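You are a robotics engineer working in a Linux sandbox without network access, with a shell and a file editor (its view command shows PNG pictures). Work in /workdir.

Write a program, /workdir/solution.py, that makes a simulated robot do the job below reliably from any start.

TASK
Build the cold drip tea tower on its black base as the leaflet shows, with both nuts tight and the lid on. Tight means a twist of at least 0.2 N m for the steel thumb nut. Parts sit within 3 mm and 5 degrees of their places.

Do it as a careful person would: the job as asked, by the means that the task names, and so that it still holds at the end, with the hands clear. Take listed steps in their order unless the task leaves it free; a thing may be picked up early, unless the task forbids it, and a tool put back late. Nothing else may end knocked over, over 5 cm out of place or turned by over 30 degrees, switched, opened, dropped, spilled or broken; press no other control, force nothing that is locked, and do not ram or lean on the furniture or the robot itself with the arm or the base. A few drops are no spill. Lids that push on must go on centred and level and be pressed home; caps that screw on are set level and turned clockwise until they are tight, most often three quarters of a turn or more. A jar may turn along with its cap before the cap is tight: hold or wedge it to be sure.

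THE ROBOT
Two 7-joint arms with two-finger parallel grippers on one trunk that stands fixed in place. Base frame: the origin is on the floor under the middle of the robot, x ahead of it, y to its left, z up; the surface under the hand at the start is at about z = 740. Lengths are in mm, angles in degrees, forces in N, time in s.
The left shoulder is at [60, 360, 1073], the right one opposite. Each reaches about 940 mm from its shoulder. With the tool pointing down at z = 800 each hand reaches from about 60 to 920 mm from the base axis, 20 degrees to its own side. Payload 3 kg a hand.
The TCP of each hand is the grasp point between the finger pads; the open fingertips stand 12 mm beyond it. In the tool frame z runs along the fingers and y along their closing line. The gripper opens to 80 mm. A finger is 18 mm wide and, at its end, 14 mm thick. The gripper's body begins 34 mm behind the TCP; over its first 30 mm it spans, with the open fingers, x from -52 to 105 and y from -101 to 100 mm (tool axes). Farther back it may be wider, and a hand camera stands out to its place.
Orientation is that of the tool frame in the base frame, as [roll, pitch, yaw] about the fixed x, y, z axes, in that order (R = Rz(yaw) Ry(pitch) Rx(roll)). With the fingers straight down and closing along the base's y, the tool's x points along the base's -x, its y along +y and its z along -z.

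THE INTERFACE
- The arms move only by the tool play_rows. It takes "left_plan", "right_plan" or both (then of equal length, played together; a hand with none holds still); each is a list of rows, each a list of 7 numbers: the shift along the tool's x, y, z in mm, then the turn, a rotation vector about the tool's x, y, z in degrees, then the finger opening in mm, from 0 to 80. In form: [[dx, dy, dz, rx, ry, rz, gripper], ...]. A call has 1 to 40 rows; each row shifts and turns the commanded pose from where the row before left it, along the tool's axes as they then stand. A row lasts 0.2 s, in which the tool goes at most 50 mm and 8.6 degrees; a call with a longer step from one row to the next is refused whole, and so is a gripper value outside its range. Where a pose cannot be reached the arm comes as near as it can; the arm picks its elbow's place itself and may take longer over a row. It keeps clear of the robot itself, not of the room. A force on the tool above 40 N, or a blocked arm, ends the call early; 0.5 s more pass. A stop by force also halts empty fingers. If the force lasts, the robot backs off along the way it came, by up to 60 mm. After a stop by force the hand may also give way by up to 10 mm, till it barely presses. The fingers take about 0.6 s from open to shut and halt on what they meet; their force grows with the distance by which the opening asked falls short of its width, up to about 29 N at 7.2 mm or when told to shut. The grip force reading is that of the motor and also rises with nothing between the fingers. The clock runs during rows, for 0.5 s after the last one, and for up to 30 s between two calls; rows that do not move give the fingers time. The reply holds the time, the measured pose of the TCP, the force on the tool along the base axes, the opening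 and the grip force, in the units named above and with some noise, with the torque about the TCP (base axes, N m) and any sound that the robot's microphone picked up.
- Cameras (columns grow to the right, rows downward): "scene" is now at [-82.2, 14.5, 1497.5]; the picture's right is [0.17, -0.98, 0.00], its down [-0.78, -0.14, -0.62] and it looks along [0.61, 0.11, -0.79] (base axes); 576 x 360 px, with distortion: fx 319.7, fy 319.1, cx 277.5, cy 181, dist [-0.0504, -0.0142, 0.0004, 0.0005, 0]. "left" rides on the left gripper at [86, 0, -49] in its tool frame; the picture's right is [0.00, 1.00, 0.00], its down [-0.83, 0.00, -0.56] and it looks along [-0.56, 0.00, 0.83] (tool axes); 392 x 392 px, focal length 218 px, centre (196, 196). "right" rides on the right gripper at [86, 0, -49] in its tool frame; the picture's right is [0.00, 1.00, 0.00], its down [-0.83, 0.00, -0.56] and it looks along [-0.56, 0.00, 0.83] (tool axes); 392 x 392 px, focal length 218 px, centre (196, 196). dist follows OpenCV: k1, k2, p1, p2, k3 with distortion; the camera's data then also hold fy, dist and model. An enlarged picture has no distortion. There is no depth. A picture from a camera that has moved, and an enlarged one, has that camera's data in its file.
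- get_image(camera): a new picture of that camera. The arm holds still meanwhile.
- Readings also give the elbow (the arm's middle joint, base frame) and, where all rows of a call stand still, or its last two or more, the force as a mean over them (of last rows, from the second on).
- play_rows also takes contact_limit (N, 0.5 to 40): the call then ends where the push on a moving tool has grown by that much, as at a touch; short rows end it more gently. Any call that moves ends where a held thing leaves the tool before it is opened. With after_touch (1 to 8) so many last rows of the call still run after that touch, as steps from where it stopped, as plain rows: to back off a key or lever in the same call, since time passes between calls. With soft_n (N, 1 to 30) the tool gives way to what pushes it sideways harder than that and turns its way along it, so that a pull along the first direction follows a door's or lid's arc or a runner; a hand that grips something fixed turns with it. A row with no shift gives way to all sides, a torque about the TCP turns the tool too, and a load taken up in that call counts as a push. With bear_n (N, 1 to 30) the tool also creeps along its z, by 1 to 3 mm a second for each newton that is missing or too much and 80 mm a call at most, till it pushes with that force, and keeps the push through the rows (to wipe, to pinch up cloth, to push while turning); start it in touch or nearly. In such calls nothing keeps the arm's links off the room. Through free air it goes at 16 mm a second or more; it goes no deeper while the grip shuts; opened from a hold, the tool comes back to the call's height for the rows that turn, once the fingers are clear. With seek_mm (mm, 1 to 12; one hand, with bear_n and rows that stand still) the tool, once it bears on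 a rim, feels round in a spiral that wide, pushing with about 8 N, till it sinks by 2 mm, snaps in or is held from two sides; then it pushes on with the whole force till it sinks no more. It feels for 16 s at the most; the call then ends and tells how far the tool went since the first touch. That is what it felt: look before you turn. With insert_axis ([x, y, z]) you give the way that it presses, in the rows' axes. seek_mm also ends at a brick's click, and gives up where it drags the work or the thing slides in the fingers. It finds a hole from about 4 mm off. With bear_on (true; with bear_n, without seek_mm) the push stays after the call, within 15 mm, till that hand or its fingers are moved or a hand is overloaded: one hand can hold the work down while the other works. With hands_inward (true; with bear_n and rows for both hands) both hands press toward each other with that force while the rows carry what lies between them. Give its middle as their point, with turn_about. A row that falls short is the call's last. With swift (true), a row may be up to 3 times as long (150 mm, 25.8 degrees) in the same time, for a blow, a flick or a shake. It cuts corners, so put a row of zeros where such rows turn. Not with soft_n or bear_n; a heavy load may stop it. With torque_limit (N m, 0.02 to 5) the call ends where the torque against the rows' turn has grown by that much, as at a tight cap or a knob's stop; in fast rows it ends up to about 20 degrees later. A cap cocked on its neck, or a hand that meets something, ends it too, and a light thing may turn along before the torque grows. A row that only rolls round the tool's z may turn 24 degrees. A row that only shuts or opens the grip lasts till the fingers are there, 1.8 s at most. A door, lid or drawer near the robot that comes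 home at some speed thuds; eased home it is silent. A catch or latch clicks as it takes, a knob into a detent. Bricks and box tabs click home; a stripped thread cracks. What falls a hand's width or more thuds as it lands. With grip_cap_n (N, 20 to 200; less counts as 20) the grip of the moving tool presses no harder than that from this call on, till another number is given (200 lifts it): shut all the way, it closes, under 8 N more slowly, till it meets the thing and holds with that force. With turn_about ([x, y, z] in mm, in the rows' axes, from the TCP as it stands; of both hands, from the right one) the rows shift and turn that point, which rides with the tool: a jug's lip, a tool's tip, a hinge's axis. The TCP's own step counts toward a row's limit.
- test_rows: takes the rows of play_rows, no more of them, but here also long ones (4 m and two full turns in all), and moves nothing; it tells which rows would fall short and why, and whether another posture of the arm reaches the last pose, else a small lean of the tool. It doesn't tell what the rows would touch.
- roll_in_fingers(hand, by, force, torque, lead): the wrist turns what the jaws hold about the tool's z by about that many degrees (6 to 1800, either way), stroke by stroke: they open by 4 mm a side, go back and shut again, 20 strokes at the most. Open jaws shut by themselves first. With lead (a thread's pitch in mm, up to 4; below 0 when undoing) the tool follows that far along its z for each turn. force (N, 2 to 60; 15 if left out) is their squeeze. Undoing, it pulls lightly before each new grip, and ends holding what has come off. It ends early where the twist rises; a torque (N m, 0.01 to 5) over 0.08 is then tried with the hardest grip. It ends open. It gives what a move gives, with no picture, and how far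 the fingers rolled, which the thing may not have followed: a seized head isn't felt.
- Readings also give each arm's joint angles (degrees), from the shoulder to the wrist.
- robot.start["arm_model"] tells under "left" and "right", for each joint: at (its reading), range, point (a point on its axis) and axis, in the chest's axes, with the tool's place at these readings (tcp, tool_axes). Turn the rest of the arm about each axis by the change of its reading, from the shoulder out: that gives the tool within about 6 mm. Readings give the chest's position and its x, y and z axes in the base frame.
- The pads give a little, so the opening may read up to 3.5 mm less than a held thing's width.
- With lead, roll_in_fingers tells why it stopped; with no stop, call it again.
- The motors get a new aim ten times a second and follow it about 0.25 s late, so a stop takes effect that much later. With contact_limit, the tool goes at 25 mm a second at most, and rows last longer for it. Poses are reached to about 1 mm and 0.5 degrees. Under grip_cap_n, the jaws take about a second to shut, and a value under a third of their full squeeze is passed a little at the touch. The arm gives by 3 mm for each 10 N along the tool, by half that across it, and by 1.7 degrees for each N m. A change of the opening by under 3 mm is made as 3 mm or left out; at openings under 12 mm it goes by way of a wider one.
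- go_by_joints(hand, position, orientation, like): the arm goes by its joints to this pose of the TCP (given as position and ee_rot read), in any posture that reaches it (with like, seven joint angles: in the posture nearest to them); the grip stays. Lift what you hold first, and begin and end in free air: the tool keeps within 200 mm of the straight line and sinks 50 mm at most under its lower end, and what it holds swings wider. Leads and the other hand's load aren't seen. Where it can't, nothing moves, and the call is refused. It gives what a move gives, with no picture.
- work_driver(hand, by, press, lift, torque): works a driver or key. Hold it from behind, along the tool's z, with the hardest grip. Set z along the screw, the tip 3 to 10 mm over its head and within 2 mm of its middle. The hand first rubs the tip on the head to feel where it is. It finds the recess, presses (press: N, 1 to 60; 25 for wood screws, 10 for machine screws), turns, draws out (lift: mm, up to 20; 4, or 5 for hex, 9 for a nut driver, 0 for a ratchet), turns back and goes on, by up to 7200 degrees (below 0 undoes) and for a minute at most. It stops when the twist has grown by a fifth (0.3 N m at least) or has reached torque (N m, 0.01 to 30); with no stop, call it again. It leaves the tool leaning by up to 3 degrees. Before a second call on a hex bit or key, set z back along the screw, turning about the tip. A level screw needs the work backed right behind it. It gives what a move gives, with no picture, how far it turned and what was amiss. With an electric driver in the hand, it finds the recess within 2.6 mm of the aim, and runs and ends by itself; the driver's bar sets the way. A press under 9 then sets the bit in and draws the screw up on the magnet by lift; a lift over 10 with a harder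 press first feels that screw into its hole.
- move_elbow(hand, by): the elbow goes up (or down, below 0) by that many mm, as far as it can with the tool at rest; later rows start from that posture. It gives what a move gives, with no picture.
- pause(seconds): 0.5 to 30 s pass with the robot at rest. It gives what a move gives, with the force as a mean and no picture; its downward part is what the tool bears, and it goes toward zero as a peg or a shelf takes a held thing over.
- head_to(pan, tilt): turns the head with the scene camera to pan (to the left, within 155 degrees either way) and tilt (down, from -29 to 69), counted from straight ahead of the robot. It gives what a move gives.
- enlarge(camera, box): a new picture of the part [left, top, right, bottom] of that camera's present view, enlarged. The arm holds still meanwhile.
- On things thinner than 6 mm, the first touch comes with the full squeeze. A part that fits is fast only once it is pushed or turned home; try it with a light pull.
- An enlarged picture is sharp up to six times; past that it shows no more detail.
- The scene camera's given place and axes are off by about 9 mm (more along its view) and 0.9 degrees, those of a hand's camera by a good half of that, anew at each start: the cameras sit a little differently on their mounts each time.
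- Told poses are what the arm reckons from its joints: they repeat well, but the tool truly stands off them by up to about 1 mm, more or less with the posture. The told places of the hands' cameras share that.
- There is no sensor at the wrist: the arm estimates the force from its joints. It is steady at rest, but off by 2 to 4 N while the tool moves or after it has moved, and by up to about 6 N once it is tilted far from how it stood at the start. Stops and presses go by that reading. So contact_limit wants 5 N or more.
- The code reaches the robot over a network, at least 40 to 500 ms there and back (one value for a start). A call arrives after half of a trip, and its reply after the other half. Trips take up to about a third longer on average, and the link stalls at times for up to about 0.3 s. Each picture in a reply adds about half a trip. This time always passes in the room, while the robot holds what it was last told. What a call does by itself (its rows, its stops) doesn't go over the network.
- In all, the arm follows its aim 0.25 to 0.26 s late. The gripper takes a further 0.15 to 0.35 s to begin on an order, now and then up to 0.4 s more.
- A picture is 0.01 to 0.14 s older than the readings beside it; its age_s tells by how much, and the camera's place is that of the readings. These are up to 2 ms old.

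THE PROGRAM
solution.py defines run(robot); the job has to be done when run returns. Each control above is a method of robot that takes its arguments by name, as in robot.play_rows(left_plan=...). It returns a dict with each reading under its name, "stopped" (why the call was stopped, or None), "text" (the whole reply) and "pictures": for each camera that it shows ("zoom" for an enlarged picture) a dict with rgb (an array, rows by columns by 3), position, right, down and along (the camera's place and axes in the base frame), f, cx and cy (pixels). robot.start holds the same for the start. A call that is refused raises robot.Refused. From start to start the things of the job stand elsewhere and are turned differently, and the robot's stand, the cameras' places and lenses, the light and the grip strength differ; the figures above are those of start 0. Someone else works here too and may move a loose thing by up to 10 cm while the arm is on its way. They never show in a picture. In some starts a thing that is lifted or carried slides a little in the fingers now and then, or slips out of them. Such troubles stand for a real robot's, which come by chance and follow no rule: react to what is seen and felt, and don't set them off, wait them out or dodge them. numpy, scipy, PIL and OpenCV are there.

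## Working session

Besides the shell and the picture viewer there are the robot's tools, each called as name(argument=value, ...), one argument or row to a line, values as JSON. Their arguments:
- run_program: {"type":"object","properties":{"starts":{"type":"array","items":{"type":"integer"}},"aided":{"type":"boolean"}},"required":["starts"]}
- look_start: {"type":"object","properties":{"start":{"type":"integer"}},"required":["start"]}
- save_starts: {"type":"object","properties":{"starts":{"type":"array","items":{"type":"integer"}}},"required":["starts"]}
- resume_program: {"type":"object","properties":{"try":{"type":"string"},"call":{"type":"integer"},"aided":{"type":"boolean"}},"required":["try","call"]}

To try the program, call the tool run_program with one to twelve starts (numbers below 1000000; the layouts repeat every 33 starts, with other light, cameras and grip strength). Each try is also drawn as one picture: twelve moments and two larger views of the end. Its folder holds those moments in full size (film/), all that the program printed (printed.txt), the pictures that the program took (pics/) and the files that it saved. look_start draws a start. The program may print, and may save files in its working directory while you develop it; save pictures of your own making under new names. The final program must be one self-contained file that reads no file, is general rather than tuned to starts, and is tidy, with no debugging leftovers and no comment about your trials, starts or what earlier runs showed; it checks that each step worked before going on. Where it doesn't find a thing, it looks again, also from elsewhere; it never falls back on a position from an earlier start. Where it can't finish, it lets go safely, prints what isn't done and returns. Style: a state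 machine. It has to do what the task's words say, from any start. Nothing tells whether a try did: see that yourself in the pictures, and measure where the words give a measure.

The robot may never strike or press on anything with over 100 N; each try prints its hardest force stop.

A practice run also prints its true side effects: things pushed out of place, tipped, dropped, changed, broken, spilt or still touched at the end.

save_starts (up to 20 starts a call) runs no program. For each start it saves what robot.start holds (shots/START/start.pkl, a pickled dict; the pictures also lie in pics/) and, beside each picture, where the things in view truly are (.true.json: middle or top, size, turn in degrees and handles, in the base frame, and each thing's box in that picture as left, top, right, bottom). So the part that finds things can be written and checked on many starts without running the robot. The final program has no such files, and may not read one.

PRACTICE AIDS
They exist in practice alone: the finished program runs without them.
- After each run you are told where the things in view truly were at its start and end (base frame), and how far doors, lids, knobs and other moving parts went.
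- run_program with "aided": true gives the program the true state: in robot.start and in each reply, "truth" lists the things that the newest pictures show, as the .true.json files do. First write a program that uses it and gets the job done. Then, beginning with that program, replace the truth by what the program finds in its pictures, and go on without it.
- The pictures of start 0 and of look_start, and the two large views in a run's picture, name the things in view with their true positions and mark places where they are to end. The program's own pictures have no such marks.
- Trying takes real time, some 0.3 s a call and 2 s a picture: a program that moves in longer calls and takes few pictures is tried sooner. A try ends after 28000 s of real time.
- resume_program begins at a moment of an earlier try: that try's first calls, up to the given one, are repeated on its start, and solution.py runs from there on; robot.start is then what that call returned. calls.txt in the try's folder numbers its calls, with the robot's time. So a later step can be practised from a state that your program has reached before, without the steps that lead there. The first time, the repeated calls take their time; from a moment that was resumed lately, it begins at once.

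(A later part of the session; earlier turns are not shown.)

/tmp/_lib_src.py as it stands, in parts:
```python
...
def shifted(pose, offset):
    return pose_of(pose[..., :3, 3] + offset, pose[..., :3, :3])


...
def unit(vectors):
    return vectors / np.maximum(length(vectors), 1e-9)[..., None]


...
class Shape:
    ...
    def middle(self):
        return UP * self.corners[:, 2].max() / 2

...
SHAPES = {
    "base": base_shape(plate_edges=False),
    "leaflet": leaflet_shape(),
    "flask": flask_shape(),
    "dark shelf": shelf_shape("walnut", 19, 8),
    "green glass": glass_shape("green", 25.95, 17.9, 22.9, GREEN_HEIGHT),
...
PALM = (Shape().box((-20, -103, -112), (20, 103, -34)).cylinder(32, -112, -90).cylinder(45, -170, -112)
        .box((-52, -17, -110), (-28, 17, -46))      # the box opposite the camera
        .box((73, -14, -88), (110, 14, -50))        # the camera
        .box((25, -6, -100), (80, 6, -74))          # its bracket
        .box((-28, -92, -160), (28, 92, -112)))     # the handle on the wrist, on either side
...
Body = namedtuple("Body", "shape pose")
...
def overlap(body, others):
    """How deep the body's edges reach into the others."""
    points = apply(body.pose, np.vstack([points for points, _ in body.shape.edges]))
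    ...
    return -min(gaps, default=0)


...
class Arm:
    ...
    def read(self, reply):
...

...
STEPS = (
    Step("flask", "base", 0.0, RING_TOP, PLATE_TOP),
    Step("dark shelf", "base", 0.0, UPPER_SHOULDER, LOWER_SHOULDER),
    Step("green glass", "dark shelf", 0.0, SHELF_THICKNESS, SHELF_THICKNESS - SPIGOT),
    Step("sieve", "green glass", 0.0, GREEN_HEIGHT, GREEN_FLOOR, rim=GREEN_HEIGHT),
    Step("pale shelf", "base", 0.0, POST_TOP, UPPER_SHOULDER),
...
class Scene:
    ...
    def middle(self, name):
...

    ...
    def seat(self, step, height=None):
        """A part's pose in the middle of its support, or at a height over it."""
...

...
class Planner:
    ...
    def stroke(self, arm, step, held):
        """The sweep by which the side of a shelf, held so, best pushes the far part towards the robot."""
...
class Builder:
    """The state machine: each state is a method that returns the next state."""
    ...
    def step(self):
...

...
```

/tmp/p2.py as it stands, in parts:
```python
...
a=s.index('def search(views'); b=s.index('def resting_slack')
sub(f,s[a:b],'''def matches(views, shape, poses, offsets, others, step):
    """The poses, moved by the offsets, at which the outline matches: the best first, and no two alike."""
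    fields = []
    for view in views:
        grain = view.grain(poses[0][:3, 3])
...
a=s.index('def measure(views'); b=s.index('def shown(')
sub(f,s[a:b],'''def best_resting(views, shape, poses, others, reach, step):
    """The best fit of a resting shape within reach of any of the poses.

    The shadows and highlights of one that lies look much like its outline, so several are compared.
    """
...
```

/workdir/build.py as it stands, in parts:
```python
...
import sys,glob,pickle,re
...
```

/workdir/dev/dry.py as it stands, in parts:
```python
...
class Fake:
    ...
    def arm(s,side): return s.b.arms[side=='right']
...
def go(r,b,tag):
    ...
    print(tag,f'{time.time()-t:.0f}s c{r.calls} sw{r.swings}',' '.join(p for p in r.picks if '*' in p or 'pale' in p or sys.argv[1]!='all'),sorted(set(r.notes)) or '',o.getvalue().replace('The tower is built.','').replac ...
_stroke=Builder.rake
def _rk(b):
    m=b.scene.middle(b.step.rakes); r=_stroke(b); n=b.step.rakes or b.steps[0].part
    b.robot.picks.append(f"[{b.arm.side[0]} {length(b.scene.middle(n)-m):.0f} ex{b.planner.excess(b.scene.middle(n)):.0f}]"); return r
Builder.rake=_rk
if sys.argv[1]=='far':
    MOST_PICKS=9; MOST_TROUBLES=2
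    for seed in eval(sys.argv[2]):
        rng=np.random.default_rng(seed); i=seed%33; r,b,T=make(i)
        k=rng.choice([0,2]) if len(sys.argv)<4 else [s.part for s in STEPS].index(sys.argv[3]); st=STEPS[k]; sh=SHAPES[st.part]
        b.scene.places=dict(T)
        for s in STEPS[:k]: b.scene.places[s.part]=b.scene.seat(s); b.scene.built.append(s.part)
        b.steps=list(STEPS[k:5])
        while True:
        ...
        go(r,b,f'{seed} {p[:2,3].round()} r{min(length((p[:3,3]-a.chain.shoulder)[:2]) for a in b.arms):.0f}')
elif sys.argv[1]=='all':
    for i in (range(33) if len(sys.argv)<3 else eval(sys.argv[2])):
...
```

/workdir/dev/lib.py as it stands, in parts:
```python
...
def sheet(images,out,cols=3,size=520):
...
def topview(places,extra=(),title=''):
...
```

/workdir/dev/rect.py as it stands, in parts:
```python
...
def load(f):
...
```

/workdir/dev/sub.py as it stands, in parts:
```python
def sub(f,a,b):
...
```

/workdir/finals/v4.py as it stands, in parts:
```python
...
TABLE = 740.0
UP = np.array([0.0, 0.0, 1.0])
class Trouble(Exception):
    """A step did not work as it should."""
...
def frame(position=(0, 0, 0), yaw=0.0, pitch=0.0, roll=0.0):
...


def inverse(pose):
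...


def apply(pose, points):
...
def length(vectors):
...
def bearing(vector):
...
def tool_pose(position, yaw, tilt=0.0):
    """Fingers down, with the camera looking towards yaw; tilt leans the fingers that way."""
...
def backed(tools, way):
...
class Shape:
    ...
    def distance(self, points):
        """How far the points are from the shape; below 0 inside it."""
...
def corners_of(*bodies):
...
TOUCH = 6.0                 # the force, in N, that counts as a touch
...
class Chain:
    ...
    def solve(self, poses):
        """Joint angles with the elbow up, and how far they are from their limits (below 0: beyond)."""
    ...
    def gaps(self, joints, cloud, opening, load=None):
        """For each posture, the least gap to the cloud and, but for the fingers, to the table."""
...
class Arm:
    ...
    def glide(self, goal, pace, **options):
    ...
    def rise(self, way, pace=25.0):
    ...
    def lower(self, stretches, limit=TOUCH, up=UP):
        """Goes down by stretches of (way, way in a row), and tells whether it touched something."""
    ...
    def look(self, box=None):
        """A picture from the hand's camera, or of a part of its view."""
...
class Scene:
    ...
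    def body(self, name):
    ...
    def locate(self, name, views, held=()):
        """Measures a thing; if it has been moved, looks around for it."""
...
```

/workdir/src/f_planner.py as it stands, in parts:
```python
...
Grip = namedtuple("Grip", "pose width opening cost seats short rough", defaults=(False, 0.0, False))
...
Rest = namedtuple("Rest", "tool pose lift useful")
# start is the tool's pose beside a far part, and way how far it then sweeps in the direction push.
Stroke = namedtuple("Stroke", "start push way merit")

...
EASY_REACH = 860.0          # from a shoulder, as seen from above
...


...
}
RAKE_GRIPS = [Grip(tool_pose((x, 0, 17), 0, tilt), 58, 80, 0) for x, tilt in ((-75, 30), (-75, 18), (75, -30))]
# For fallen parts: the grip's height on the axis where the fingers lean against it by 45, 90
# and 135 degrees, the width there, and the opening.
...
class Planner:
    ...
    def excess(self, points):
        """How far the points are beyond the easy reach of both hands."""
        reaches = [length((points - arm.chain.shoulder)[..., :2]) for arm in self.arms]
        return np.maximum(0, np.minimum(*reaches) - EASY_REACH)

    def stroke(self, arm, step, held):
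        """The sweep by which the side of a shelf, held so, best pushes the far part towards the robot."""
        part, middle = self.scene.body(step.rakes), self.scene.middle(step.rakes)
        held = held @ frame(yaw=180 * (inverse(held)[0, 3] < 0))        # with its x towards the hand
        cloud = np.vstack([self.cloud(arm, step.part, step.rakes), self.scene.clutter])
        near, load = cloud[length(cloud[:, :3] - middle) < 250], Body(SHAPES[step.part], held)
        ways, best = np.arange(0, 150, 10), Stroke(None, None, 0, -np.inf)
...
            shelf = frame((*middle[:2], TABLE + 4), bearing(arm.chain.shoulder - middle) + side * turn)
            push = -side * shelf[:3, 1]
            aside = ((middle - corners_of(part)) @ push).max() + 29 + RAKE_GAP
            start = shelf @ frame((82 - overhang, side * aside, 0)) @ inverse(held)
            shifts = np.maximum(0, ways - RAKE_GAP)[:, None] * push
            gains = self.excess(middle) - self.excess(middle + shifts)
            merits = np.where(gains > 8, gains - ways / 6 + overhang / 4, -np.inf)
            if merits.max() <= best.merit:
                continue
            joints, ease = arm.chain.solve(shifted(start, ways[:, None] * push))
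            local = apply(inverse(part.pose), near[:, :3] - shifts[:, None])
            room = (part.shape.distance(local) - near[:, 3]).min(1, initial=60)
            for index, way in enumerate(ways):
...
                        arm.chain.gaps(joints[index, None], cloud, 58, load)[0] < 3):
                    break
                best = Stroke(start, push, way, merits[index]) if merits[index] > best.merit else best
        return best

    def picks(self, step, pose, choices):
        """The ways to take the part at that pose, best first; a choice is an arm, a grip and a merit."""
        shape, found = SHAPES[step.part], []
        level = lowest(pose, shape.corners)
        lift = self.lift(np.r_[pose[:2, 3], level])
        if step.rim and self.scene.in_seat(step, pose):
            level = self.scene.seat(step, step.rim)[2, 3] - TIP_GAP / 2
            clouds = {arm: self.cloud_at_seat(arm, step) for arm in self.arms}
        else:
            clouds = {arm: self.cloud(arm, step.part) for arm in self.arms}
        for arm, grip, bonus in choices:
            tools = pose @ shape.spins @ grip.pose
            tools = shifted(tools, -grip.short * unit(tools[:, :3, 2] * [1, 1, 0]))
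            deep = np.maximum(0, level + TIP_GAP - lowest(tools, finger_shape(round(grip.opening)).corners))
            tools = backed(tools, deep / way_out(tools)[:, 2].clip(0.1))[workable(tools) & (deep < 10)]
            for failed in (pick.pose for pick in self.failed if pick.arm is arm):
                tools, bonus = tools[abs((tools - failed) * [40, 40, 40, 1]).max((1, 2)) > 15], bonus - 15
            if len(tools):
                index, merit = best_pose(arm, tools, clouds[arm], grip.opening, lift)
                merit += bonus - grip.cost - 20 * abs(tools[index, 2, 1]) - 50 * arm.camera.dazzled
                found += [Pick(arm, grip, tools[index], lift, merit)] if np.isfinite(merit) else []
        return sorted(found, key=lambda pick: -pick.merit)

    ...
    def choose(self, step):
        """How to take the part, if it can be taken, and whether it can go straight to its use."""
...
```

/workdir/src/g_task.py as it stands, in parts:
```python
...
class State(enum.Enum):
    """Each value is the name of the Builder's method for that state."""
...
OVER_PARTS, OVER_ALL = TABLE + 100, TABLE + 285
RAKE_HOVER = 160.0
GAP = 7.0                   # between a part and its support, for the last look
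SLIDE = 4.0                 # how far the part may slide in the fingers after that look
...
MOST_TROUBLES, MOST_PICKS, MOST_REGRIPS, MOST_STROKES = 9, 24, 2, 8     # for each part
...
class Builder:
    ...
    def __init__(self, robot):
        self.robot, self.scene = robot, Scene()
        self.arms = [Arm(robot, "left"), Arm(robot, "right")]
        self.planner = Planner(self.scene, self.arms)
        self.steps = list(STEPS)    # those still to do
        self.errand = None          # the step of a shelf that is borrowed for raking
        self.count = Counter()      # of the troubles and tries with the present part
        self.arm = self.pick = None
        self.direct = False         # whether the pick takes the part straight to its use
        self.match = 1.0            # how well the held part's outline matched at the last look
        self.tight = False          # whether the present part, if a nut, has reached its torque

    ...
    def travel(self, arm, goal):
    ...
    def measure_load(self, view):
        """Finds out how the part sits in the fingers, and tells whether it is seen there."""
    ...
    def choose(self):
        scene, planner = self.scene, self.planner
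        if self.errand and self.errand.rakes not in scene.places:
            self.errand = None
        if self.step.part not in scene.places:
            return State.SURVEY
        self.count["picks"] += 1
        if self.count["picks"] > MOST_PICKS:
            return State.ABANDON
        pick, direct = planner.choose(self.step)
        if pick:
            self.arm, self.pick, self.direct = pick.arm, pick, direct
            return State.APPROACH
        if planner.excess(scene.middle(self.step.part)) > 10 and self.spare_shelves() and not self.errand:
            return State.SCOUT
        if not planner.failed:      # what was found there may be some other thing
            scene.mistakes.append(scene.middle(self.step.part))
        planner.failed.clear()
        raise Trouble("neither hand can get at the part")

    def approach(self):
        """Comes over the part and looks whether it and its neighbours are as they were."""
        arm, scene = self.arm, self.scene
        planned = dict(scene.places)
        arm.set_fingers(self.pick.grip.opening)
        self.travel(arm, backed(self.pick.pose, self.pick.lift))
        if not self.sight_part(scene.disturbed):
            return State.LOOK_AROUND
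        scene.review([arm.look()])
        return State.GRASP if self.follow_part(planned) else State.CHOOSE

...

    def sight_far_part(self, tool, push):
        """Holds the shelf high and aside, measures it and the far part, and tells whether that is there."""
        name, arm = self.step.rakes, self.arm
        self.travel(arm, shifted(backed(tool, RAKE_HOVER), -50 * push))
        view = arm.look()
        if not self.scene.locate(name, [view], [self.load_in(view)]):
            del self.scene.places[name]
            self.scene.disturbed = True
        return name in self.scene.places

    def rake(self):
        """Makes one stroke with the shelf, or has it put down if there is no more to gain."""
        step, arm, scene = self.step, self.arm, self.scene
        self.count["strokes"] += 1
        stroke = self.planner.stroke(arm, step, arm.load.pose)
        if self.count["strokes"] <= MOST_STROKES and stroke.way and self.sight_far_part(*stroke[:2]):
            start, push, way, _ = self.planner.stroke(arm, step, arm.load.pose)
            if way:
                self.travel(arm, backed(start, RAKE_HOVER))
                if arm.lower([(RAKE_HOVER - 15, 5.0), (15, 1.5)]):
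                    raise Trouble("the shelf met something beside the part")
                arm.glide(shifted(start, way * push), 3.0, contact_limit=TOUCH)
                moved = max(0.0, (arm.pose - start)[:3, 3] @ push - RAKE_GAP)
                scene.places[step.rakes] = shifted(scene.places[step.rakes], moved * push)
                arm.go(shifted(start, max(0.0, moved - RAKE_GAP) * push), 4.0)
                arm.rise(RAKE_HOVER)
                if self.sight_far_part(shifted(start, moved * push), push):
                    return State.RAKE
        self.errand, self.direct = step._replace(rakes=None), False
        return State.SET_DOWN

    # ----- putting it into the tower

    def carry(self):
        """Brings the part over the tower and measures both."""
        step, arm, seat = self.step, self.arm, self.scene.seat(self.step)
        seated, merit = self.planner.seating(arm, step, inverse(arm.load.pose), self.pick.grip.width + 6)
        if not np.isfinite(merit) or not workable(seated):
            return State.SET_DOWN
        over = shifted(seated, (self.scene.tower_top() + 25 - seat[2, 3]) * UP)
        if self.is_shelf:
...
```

```bash
cd /workdir && python3 - <<'E'
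s=open('dev/dry.py').read()
s=s.replace("    m=b.scene.middle(b.step.rakes); r=_stroke(b); n=b.step.rakes or b.steps[0].part\n","    m=b.scene.middle(b.step.rakes)\n    if os.environ.get('PIC'):\n        st=b.planner.stroke(b.arm,b.step,b.arm.load.pose)\n        if st.way: PICS.append(topview(b.scene.places,[Body(s,q) for w in (0,st.way) for t in [shifted(st.start,w*st.push)] for s,q in ((PALM,t),(b.arm.load.shape,t@b.arm.load.pose))],str(seed)))\n    try: r=_stroke(b)\n    except Trouble:\n        import traceback; b.robot.notes.append(traceback.format_exc().split('in rake')[1][:90].replace('\\n','')); raise\n    n=b.step.rakes or b.steps[0].part\n")
s=s.replace("_stroke=Builder.rake","PICS=[]\n_stroke=Builder.rake")
s=s.replace("elif sys.argv[1]=='all':","        if os.environ.get('PIC'): PICS.append(topview(b.scene.places,[],f'{seed} end')); sheet(PICS,'/workdir/v/a.png',4,480)\nelif sys.argv[1]=='all':")
s=s.replace("k=rng.choice([0,2]) if len(sys.argv)<4 else [s.part for s in STEPS].index(sys.argv[3]); st=STEPS[k]; sh=SHAPES[st.part]\n        b.scene.places=dict(T)\n        for s in STEPS[:k]: b.scene.places[s.part]=b.scene.seat(s); b.scene.built.append(s.part)\n        b.steps=list(","k=rng.choice([0,2])*(seed!=138); st=STEPS[k]; sh=SHAPES[st.part]\n        b.scene.places=dict(T)\n        for s in STEPS[:k]: b.scene.places[s.part]=b.scene.seat(s); b.scene.built.append(s.part)\n        b.steps=list(")
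s=s.replace("MOST_TROUBLES=2","MOST_TROUBLES=0")
open('dev/dry.py','w').write(s)
E
export OMP_NUM_THREADS=1; PIC=1 timeout 560 python3 dev/dry.py far "[138,1,2,6,7,11]" 2>&1 | cut -c1-520
```

```text
138 [956. -43.] r950 35s c67 sw40 dark:l*58/18/L0 dark:r58/30/L0 ['    if self.count["strokes"] <= MOST_STROKES and stroke.way and self.sight_far_part(*stro'] rake, dark shelf: the right arm has no free way | Not done; these are not in the tower: flask, dark shelf, green glass, sieve, pale shelf. | 
1 [ 994. -142.] r959 27s c69 sw42 dark:l*58/33/L0 dark:r58/30/L0 ['    if self.count["strokes"] <= MOST_STROKES and stroke.way and self.sight_far_part(*stro'] rake, dark shelf: the right arm has no free way | Not done; these are not in the tower: flask, dark shelf, green glass, sieve, pale shelf. | 
2 [ 967. -125.] r937 14s c38 sw23 pale:r58/18/L0 ['    if self.count["strokes"] <= MOST_STROKES and stroke.way and self.sight_far_part(*stro'] rake, pale shelf: the right arm has no free way | Not done; these are not in the tower: green glass, sieve, pale shelf. | 
6 [956.  70.] r942 41s c99 sw65 dark:l*58/18/L0 dark:r58/30/L0 [r 53 ex43] [r 13 ex33] [r 0 ex33]  scout, flask: the part is out of reach | Not done; these are not in the tower: flask, dark shelf, green glass, sieve, pale shelf. | 
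7 [988. 110.] r961 29s c70 sw39 pale:l*58/18/L0 pale:l58/30/L0 [l 133 ex64] ['    if self.count["strokes"] <= MOST_STROKES and stroke.way and self.sight_far_part(*stro'] rake, pale shelf: the left arm has no free way | Not done; these are not in the tower: green glass, sieve, pale shelf. | 
11 [940.  41.] r936 17s c49 sw31 dark:r58/30/L0 [r 93 ex9] [r 0 ex9]  choose, flask: neither hand can get at the part | Not done; these are not in the tower: flask, dark shelf, green glass, sieve, pale shelf. | 
```

View /workdir/v/a.png

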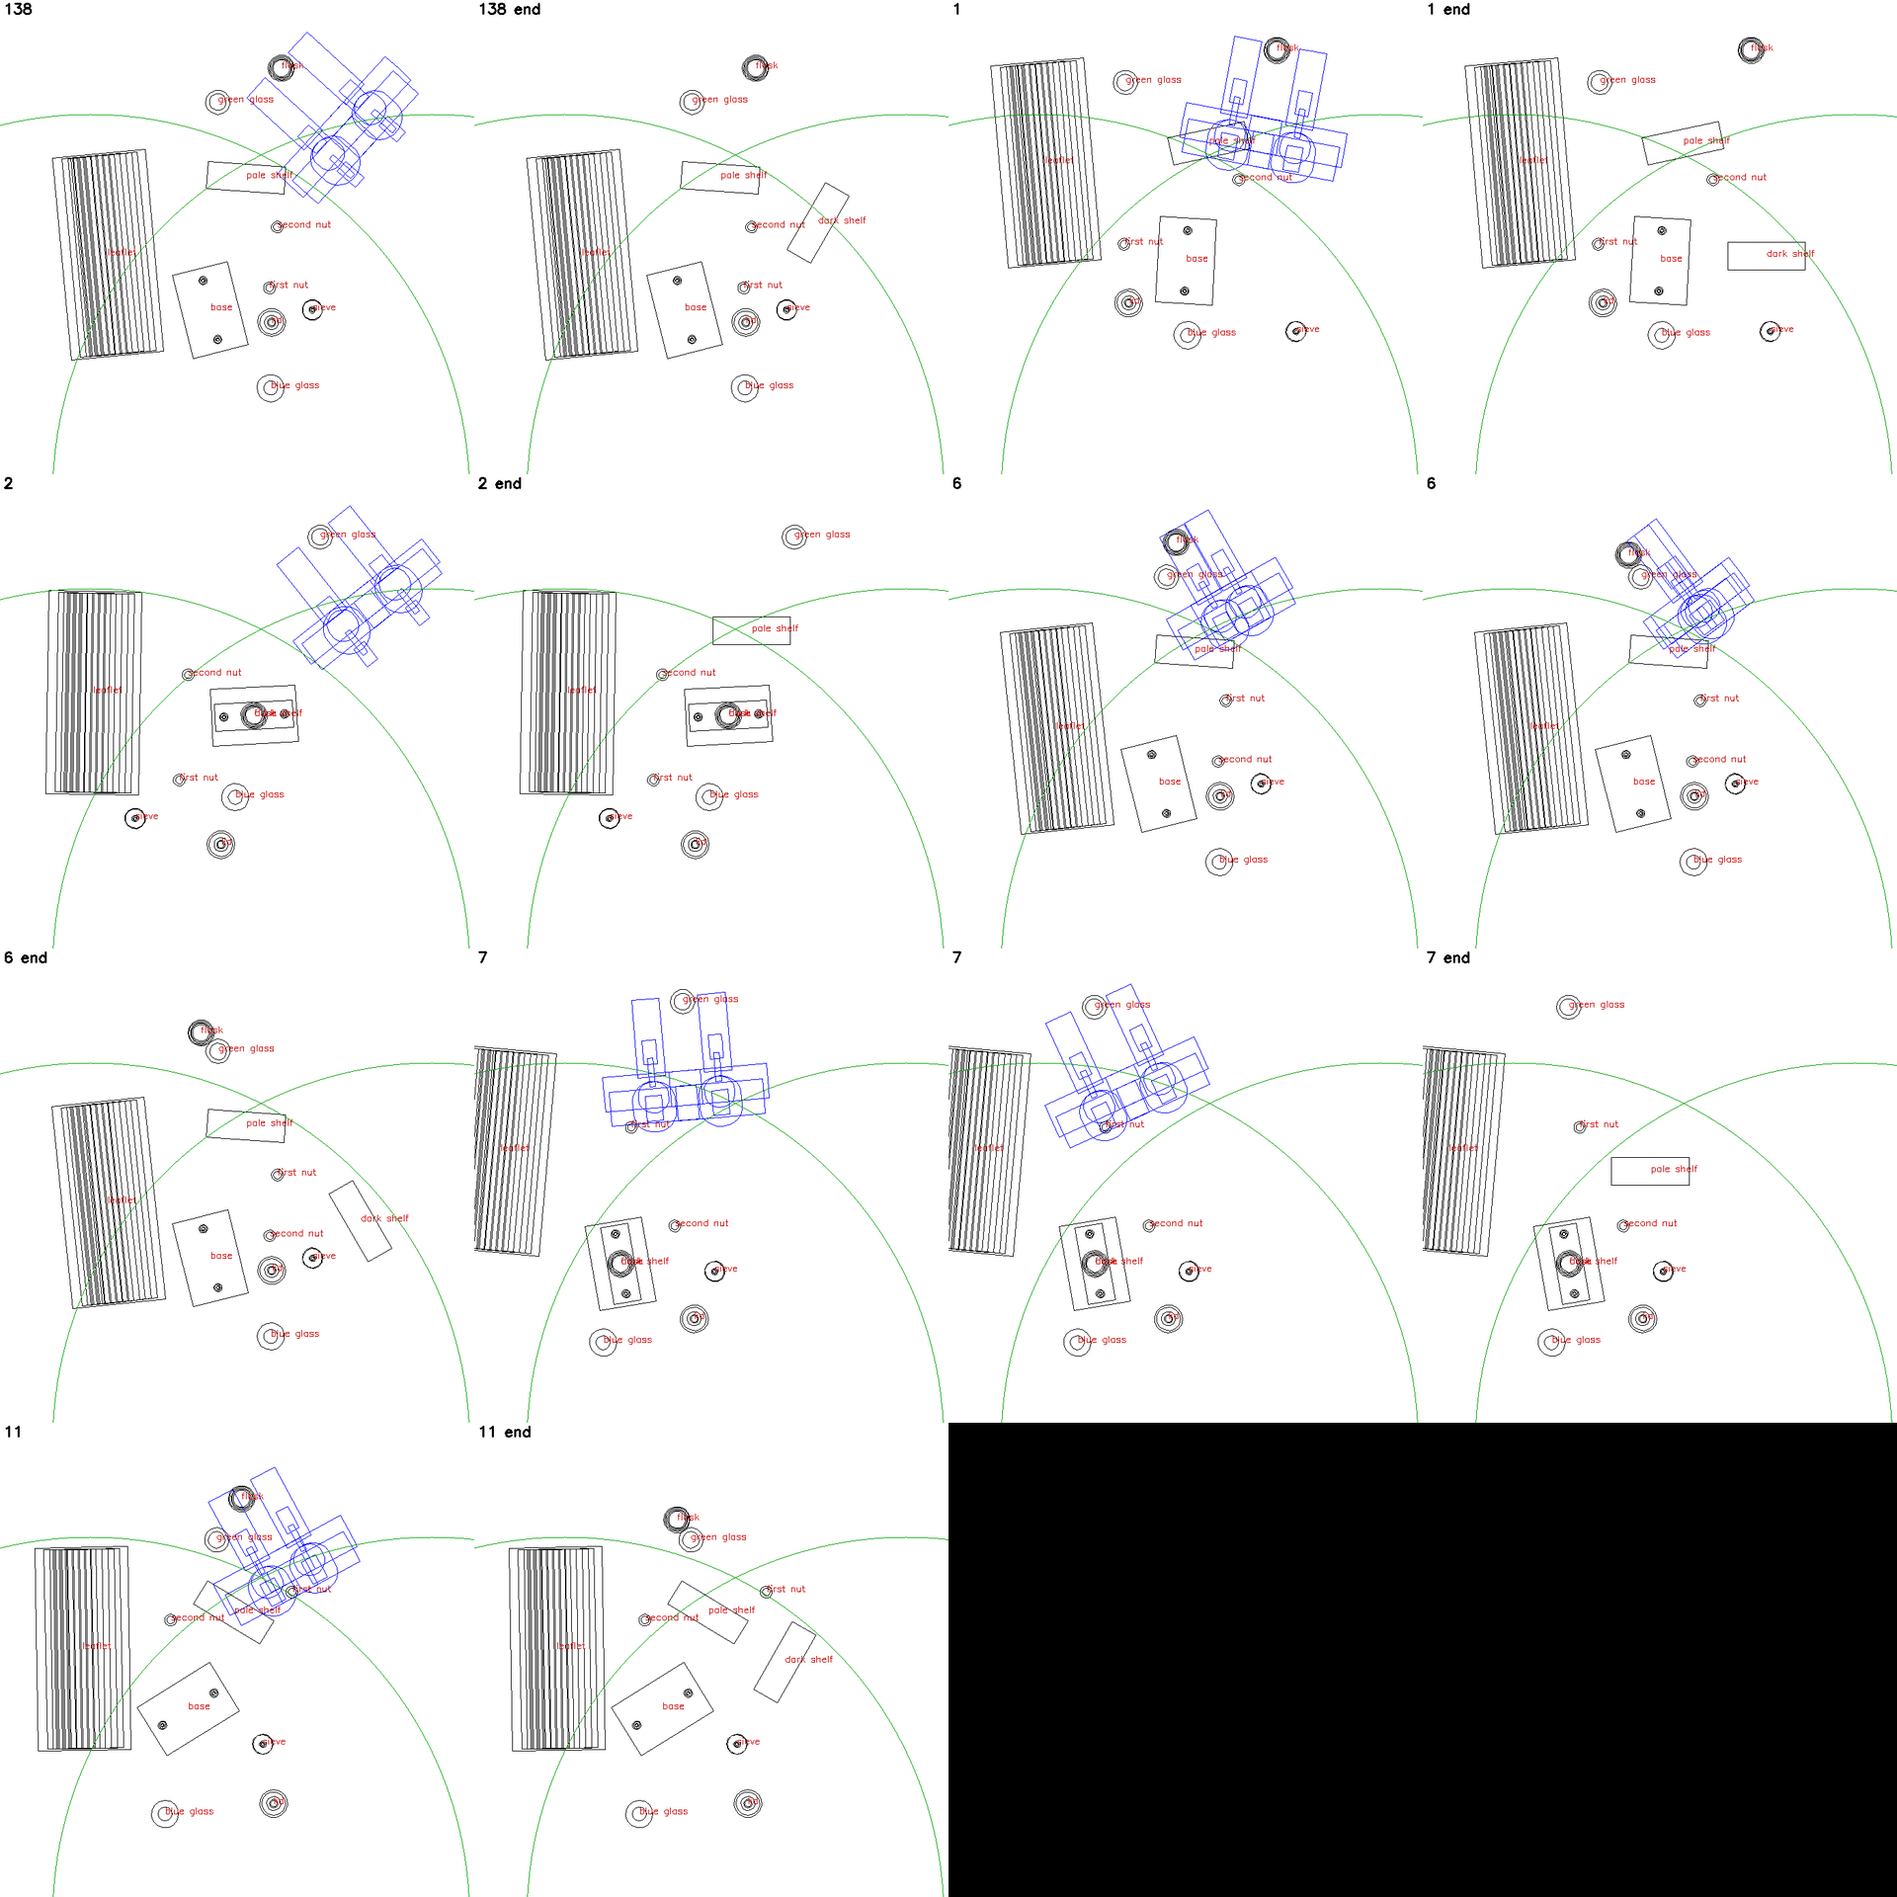

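```bash
cd /workdir && ls -la solution.py && cmp solution.py finals/v4.py && python3 - <<'E'
exec(open('/workdir/dev/sub.py').read())
s=open('src/f_planner.py').read()
a=s.index('    def stroke(self, arm, step, held):'); b=s.index('    def picks(self, step, pose, choices):')
s=s[:a]+'''    def stroke(self, arm, step, held):
        """The sweep by which the side of a shelf, held so, best pushes the far part towards the robot."""
        part, middle = self.scene.body(step.rakes), self.scene.middle(step.rakes)
        held = held @ frame(yaw=180 * (inverse(held)[0, 3] < 0))        # with its x towards the hand
        cloud = np.vstack([self.cloud(arm, step.part, step.rakes), self.scene.clutter])
        near = cloud[length(cloud[:, :3] - middle) < 250]
        near[:, 2] = TABLE + 11     # nothing may get under the shoulder of a glass
        cloud, load = np.vstack([cloud, near]), Body(SHAPES[step.part], held)
        ways, best = np.arange(0, 150, 10), Stroke(None, None, None, 0, -np.inf)
        for side, turn, overhang in itertools.product((1, -1), range(-12, 78, 4), (26, 12)):
            shelf = frame((*middle[:2], TABLE + 4), bearing(arm.chain.shoulder - middle) + side * turn)
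            push = -side * shelf[:3, 1]
            aside = ((middle - corners_of(part)) @ push).max() + 29 + RAKE_GAP
            start = shelf @ frame((82 - overhang, side * aside, 0)) @ inverse(held)
            lookout = shifted(start, RAKE_HOVER * UP - 40 * push)
            shifts = np.maximum(0, ways - RAKE_GAP)[:, None] * push
            local = apply(inverse(part.pose), near[:, :3] - shifts[:, None])
            room = (part.shape.distance(local) - near[:, 3]).min(1, initial=25)
            gains = self.excess(middle) - self.excess(middle + shifts)
            merits = np.where(gains > 8, gains + 2 * room - ways / 6 + overhang / 4, -np.inf)
            if merits.max() <= best.merit:
                continue
            way_in = [lookout, *backed(start, np.linspace(0, RAKE_HOVER, 5))]
            if arm.chain.solve(np.array(way_in))[1].min() < 1:
                continue
            joints, ease = arm.chain.solve(shifted(start, ways[:, None] * push))
            for index, way in enumerate(ways):
                if ease[index] < 1 or room[index] < min(room[0] - 1, -2) or (
                        arm.chain.gaps(joints[index, None], cloud, 58, load)[0] < 3):
                    break
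                if merits[index] > best.merit:
                    best = Stroke(lookout, start, push, way, merits[index])
        return best

'''+s[b:]
open('src/f_planner.py','w').write(s)
sub('src/f_planner.py','''# start is the tool's pose beside a far part, and way how far it then sweeps in the direction push.
Stroke = namedtuple("Stroke", "start push way merit")''','''# The tool looks at a far part from lookout, goes beside it to start, and sweeps that way along push.
Stroke = namedtuple("Stroke", "lookout start push way merit")''')
sub('src/f_planner.py','RAKE_GAP = 7.0              # between a raking shelf and the part, before and after a stroke\n',
 'RAKE_GAP = 7.0              # between a raking shelf and the part, before a stroke\nRAKE_HOVER = 150.0\n')
sub('src/f_planner.py','''RAKE_GRIPS = [Grip(tool_pose((x, 0, 17), 0, tilt), 58, 80, 0) for x, tilt in ((-75, 30), (-75, 18), (75, -30))]''',
'''RAKE_GRIPS = [Grip(tool_pose((x, 0, 17), 0, tilt), 58, 80, 0)
              for x, tilt in ((-75, 30), (-75, 18), (75, -30), (75, -18))]''')
sub('src/g_task.py','RAKE_HOVER = 160.0\n','')
s=open('src/g_task.py').read()
a=s.index('    def sight_far_part(self, tool, push):'); b=s.index('    # ----- putting it into the tower')
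s=s[:a]+'''    def rake(self):
        """Makes one stroke with the shelf, or has it put down if there is no more to gain."""
        step, arm, scene = self.step, self.arm, self.scene
        self.count["strokes"] += 1
        stroke = self.planner.stroke(arm, step, arm.load.pose)
        if stroke.way and self.count["strokes"] <= MOST_STROKES:
            self.travel(arm, stroke.lookout)
            view = arm.look()
            self.measure_load(view)
            if not scene.locate(step.rakes, [view], [arm.held]):
                del scene.places[step.rakes]
                scene.disturbed = True
            elif (stroke := self.planner.stroke(arm, step, arm.load.pose)).way:
                self.sweep(stroke)
                return State.RAKE
        self.errand, self.direct = step._replace(rakes=None), False
        return State.SET_DOWN

    def sweep(self, stroke):
        name, arm, (_, start, push, way, _) = self.step.rakes, self.arm, stroke
        self.travel(arm, backed(start, RAKE_HOVER))
        if arm.lower([(RAKE_HOVER - 15, 5.0), (15, 1.5)]):
            raise Trouble("the shelf met something beside the part")
        arm.glide(shifted(start, way * push), 3.0, contact_limit=TOUCH)
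        moved = max(0.0, (arm.pose - start)[:3, 3] @ push - RAKE_GAP)
        self.scene.places[name] = shifted(self.scene.places[name], moved * push)
        arm.go(start, 10.0)
        arm.rise(RAKE_HOVER)

'''+s[b:]
open('src/g_task.py','w').write(s)
E
export OMP_NUM_THREADS=1; timeout 560 python3 dev/dry.py far "[138,1,2,6,7,11,12,13,14,15]" 2>&1 | cut -c1-420
```

```text
-rw-r--r-- 1 agent agent 114940 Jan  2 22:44 solution.py
138 [956. -43.] r950 54s c121 sw58 dark:l*58/18/L0 dark:r58/30/L0 [r 83 ex46] [r 93 ex0] [r 0 ex0] flask:l*56/15/L0 flask:l56/0/L0   | 
1 [ 994. -142.] r959 39s c118 sw55 dark:l*58/33/L0 dark:r58/30/L0 [r 133 ex53] [r 113 ex0] [r 0 ex0] flask:r*56/30/L0 flask:r56/0/L0   | 
2 [ 967. -125.] r937 23s c91 sw40 pale:r58/18/L0 [r 133 ex41] [r 53 ex2] [r 0 ex2] green:l*52/38/L0 green:l52/0/L0   | 
6 [956.  70.] r942 50s c103 sw65 dark:l*58/18/L0 dark:r58/30/L0 [r 13 ex74] [r 23 ex62] [r 13 ex53] [r 0 ex53]  scout, flask: the part is out of reach | Not done; these are not in the tower: flask, dark shelf, green glass, sieve, pale shelf. | 
7 [988. 110.] r961 27s c98 sw49 pale:l58/18/L0 [l 133 ex76] [l 93 ex0] [l 0 ex0] green:r*52/30/L0 green:r52/0/L0   | 
11 [940.  41.] r936 35s c80 sw51 dark:r58/18/L0 [r 33 ex55] [r 33 ex37] [r 13 ex29] [r 13 ex19] [r 0 ex19]  scout, flask: the part is out of reach | Not done; these are not in the tower: flask, dark shelf, green glass, sieve, pale shelf. | 
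12 [ 994. -124.] r963 42s c126 sw62 pale:l*58/0/L0 pale:r58/18/L0 [r 43 ex95] [r 103 ex75] [r 23 ex56] [r 0 ex56] green:l*52/47/L0 green:l52/0/L0   | 
13 [983. 124.] r952 39s c89 sw49 pale:r*58/0/L0 pale:l58/30/L0 [l 63 ex68] [l 23 ex58] [l 33 ex41] [l 0 ex41]  scout, green glass: the part is out of reach | Not done; these are not in the tower: green glass, sieve, pale shelf. | 
14 [983.  57.] r972 85s c212 sw121 dark:l*66/12/L0 dark:r58/30/L0 [r 33 ex90] [r 0 ex90] dark:l58/18/L0 [l 43 ex82] [l 0 ex82] dark:r58/30/L0 [r 33 ex58] [r 0 ex58] dark:r58/30/L0 [r 13 ex47] [r 13 ex35] [r 0 ex35]  Not done; these are not in the tower: flask, dark shelf, green glass, sieve, pale shelf. | 
15 [978. -62.] r965 26s c79 sw48 pale:r58/18/L0 [r 123 ex58] [r 13 ex50] [r 23 ex37] [r 23 ex24] [r 0 ex24]  scout, green glass: the part is out of reach | Not done; these are not in the tower: green glass, sieve, pale shelf. | 
```

```bash
cd /workdir && export OMP_NUM_THREADS=1; PIC=1 timeout 400 python3 dev/dry.py far "[13,15]" 2>&1 | cut -c1-300
```

```text
13 [983. 124.] r952 40s c89 sw49 pale:r*58/0/L0 pale:l58/30/L0 [l 63 ex68] [l 23 ex58] [l 33 ex41] [l 0 ex41]  scout, green glass: the part is out of reach | Not done; these are not in the tower: green glass, sieve, pale shelf. | 
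15 [978. -62.] r965 29s c79 sw48 pale:r58/18/L0 [r 123 ex58] [r 13 ex50] [r 23 ex37] [r 23 ex24] [r 0 ex24]  scout, green glass: the part is out of reach | Not done; these are not in the tower: green glass, sieve, pale shelf. | 
```

View /workdir/v/a.png

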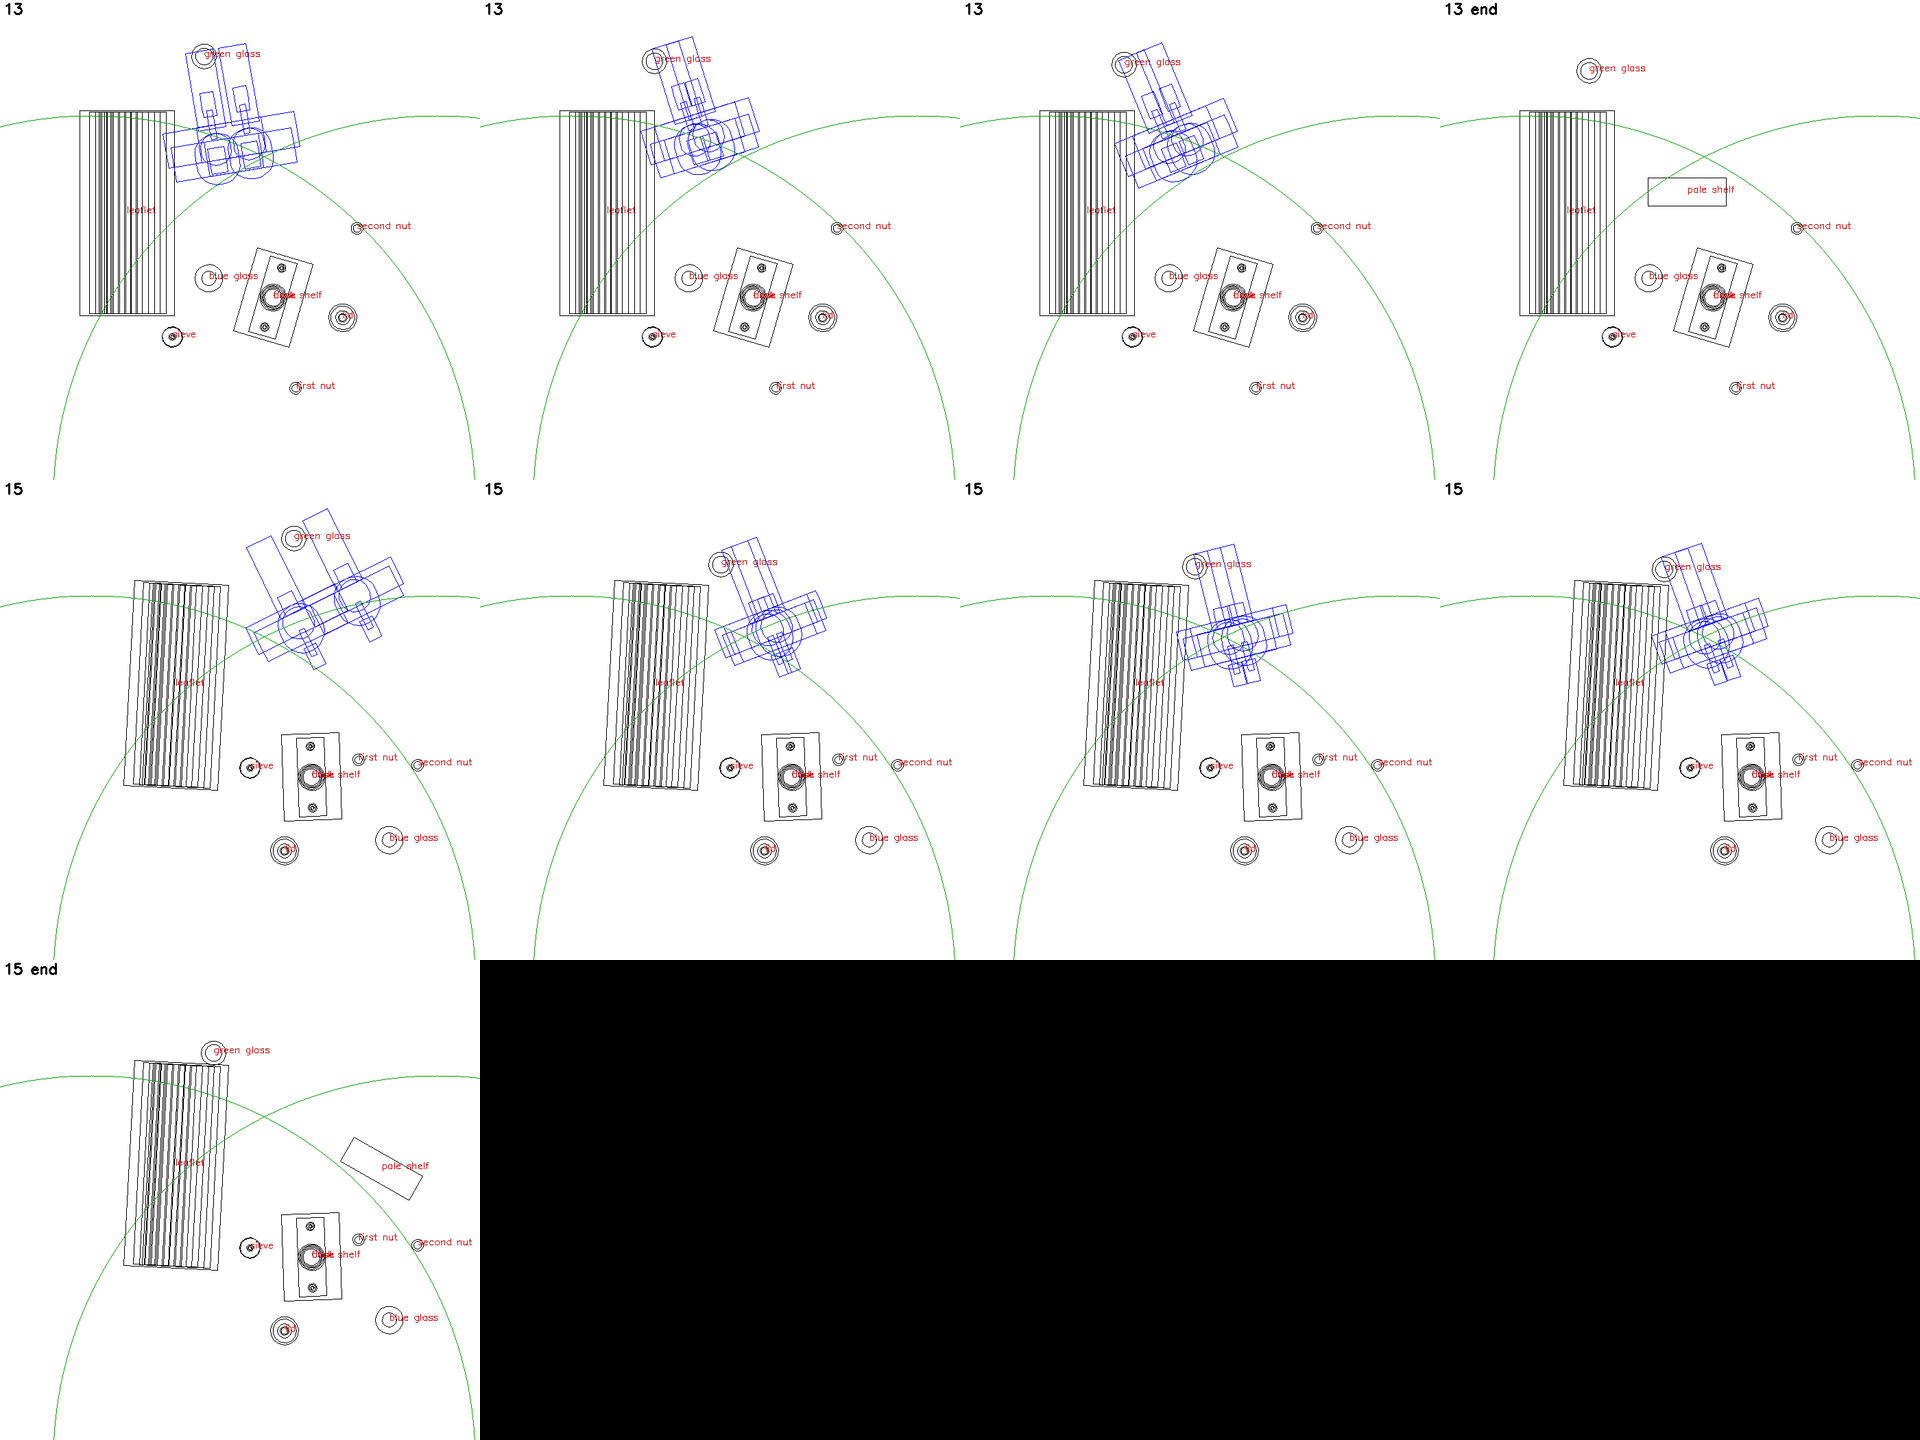

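```bash
cd /workdir && python3 - <<'E'
exec(open('/workdir/dev/sub.py').read())
sub('src/f_planner.py','''        """How far the points are beyond the easy reach of both hands."""
        reaches = [length((points - arm.chain.shoulder)[..., :2]) for arm in self.arms]
        return np.maximum(0, np.minimum(*reaches) - EASY_REACH)
''','''        """How far the points are beyond the easy reach of both hands, to which the leaflet is in the way."""
        (leaflet, pose), excesses = self.scene.body("leaflet"), []
        for arm in self.arms:
            outwards = (points - arm.chain.shoulder) * [1, 1, 0]
            room = leaflet.distance(apply(inverse(pose), points + 110 * (UP - unit(outwards))))
            excesses.append(np.maximum(0, length(outwards) - EASY_REACH) + np.maximum(0, 125 - room))
        return np.minimum(*excesses)
''')
sub('src/g_task.py','''        pick, direct = planner.choose(self.step)
        if pick:
''','''        pick, direct = planner.choose(self.step)
        if not pick and not self.errand:
            self.errand, pick = self.neighbour_to_move()
        if pick:
''')
sub('src/g_task.py','''    def approach(self):
''','''    def neighbour_to_move(self):
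        """The step of a later part that crowds the next one and can be taken away, and the pick for that."""
        scene = self.scene
        for step in (step for step in self.steps[1:] if {step.part, step.support} <= set(scene.places)):
            if overlap(scene.body(step.part), [scene.body(self.step.part)]) > -70:
                if pick := self.planner.choose(step)[0]:
                    return step, pick
        return None, None

    def approach(self):
''')
sub('src/g_task.py',"# the step of a shelf that is borrowed for raking","# the step of a part that is moved out of the way, or borrowed for raking")
E
export OMP_NUM_THREADS=1; timeout 570 python3 dev/dry.py far "[13,15,6,11,14,12,16,17,18,19,20]" 2>&1 | cut -c1-360
```

```text
13 [998. -85.] r978 32s c102 sw49 pale:r58/30/L0 [r 133 ex81] [r 23 ex64] [r 13 ex54] [r 0 ex54] green:l*52/47/L0 green:r52/0/L0   | 
15 [978. -62.] r965 26s c105 sw52 pale:r58/18/L0 [r 43 ex97] [r 73 ex79] [r 33 ex71] [r 0 ex71] green:l*52/47/L0 green:r52/0/L0   | 
6 [956.  70.] r942 76s c197 sw104 dark:l*58/18/L0 dark:r58/30/L0 [r 13 ex74] [r 23 ex62] [r 13 ex53] [r 0 ex53] green:l*52/30/L0 dark:r58/30/L0 [r 63 ex7] [r 0 ex7] flask:l*56/38/L0 flask:r56/0/L0   | 
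11 [940.  41.] r936 34s c105 sw48 green:l*52/22/L0 dark:r58/18/L0 [r 103 ex0] [r 0 ex0] flask:l*56/22/L0 flask:l56/0/L0   | 
14 [983.  57.] r972 54s c135 sw60 green:l*52/30/L0 dark:l*66/12/L0 dark:l58/18/L0 [l 133 ex48] [l 63 ex0] [l 0 ex0] flask:r*56/30/L0 flask:r56/0/L0   | 
12 [ 994. -124.] r963 43s c126 sw62 pale:l*58/0/L0 pale:r58/18/L0 [r 43 ex95] [r 103 ex75] [r 23 ex56] [r 0 ex56] green:l*52/47/L0 green:l52/0/L0   | 
16 [922.  49.] r916 23s c90 sw44 pale:r58/18/L0 [r 73 ex0] [r 0 ex0] green:l*52/30/L0 green:r52/0/L0   | 
17 [926. -29.] r927 24s c91 sw47 pale:r58/18/L0 [r 113 ex0] [r 0 ex0] green:l*52/30/L0 green:r52/0/L0   | 
18 [966. -88.] r946 32s c124 sw64 pale:r*58/33/L0 pale:r58/18/L0 [r 133 ex34] [r 43 ex0] [r 0 ex0] green:l*52/38/L0 green:r52/0/L0   | 
19 [991. -90.] r969 44s c123 sw58 pale:r*58/0/L0 pale:r58/18/L0 [r 133 ex70] [r 73 ex10] [r 13 ex0] [r 0 ex0] green:l*52/30/L0 green:r52/0/L0   | 
20 [943. -36.] r940 43s c117 sw59 pale:l*70/22/L0 pale:l58/18/L0 [l 103 ex1] [l 0 ex1] green:r*52/30/L0 green:l52/0/L0   | 
```

```bash
cd /workdir && python3 build.py resume=runs/039_start138/s0083_choose.pkl "stop=choose:green+glass"
```

```text
2666 lines
```

resume_program(
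  try="039_start138",
  call=83,
)

```text
start 138: the program ran to its end; ended at 1821 s after 745 calls; force stops 0; side effects: none; picture: runs/046_start138/film.png
truly, at the start (base frame, mm): tea tower base middle [447.0, 106.0, 852.0], turned -166.0 degrees; amber tea flask middle [877.0, 0.0, 773.0], turned -9.0 degrees; green leaf glass middle [883.0, 90.0, 778.0], turned -5.0 degrees; blue water glass middle [282.0, -21.0, 786.0], turned 29.0 degrees; dark lower shelf middle [630.0, 89.0, 747.0], turned -79.0 degrees; pale upper shelf middle [726.0, 31.0, 747.0], turned 86.0 degrees; leaf sieve middle [447.0, -109.0, 769.0], turned 80.0 degrees; wooden tower lid middle [421.0, -23.0, 756.0], turned -179.0 degrees; steel thumb nut middle [622.0, -35.0, 748.0], turned -110.0 degrees; steel thumb nut middle [494.0, -19.0, 748.0], turned -77.0 degrees; tea tower leaflet middle [563.0, 323.0, 873.0], turned 6.0 degrees
truly, at the end (base frame, mm): tea tower base middle [447.0, 106.0, 852.0], turned -166.0 degrees; amber tea flask middle [447.0, 106.0, 797.0], turned 76.0 degrees; blue water glass middle [282.0, -21.0, 786.0], turned 29.0 degrees; dark lower shelf middle [447.0, 106.0, 851.0], turned -166.0 degrees; pale upper shelf middle [726.0, 31.0, 747.0], turned 86.0 degrees; leaf sieve middle [447.0, -109.0, 769.0], turned 80.0 degrees; wooden tower lid middle [421.0, -23.0, 756.0], turned -179.0 degrees; steel thumb nut middle [622.0, -35.0, 748.0], turned -110.0 degrees; steel thumb nut middle [494.0, -19.0, 748.0], turned -77.0 degrees; tea tower leaflet middle [563.0, 323.0, 873.0], turned 6.0 degrees
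look_around, dark shelf: the part is not where it was
survey, dark shelf: the dark shelf is not seen
calls 745 pics 171 t 1820 cpu 693
```

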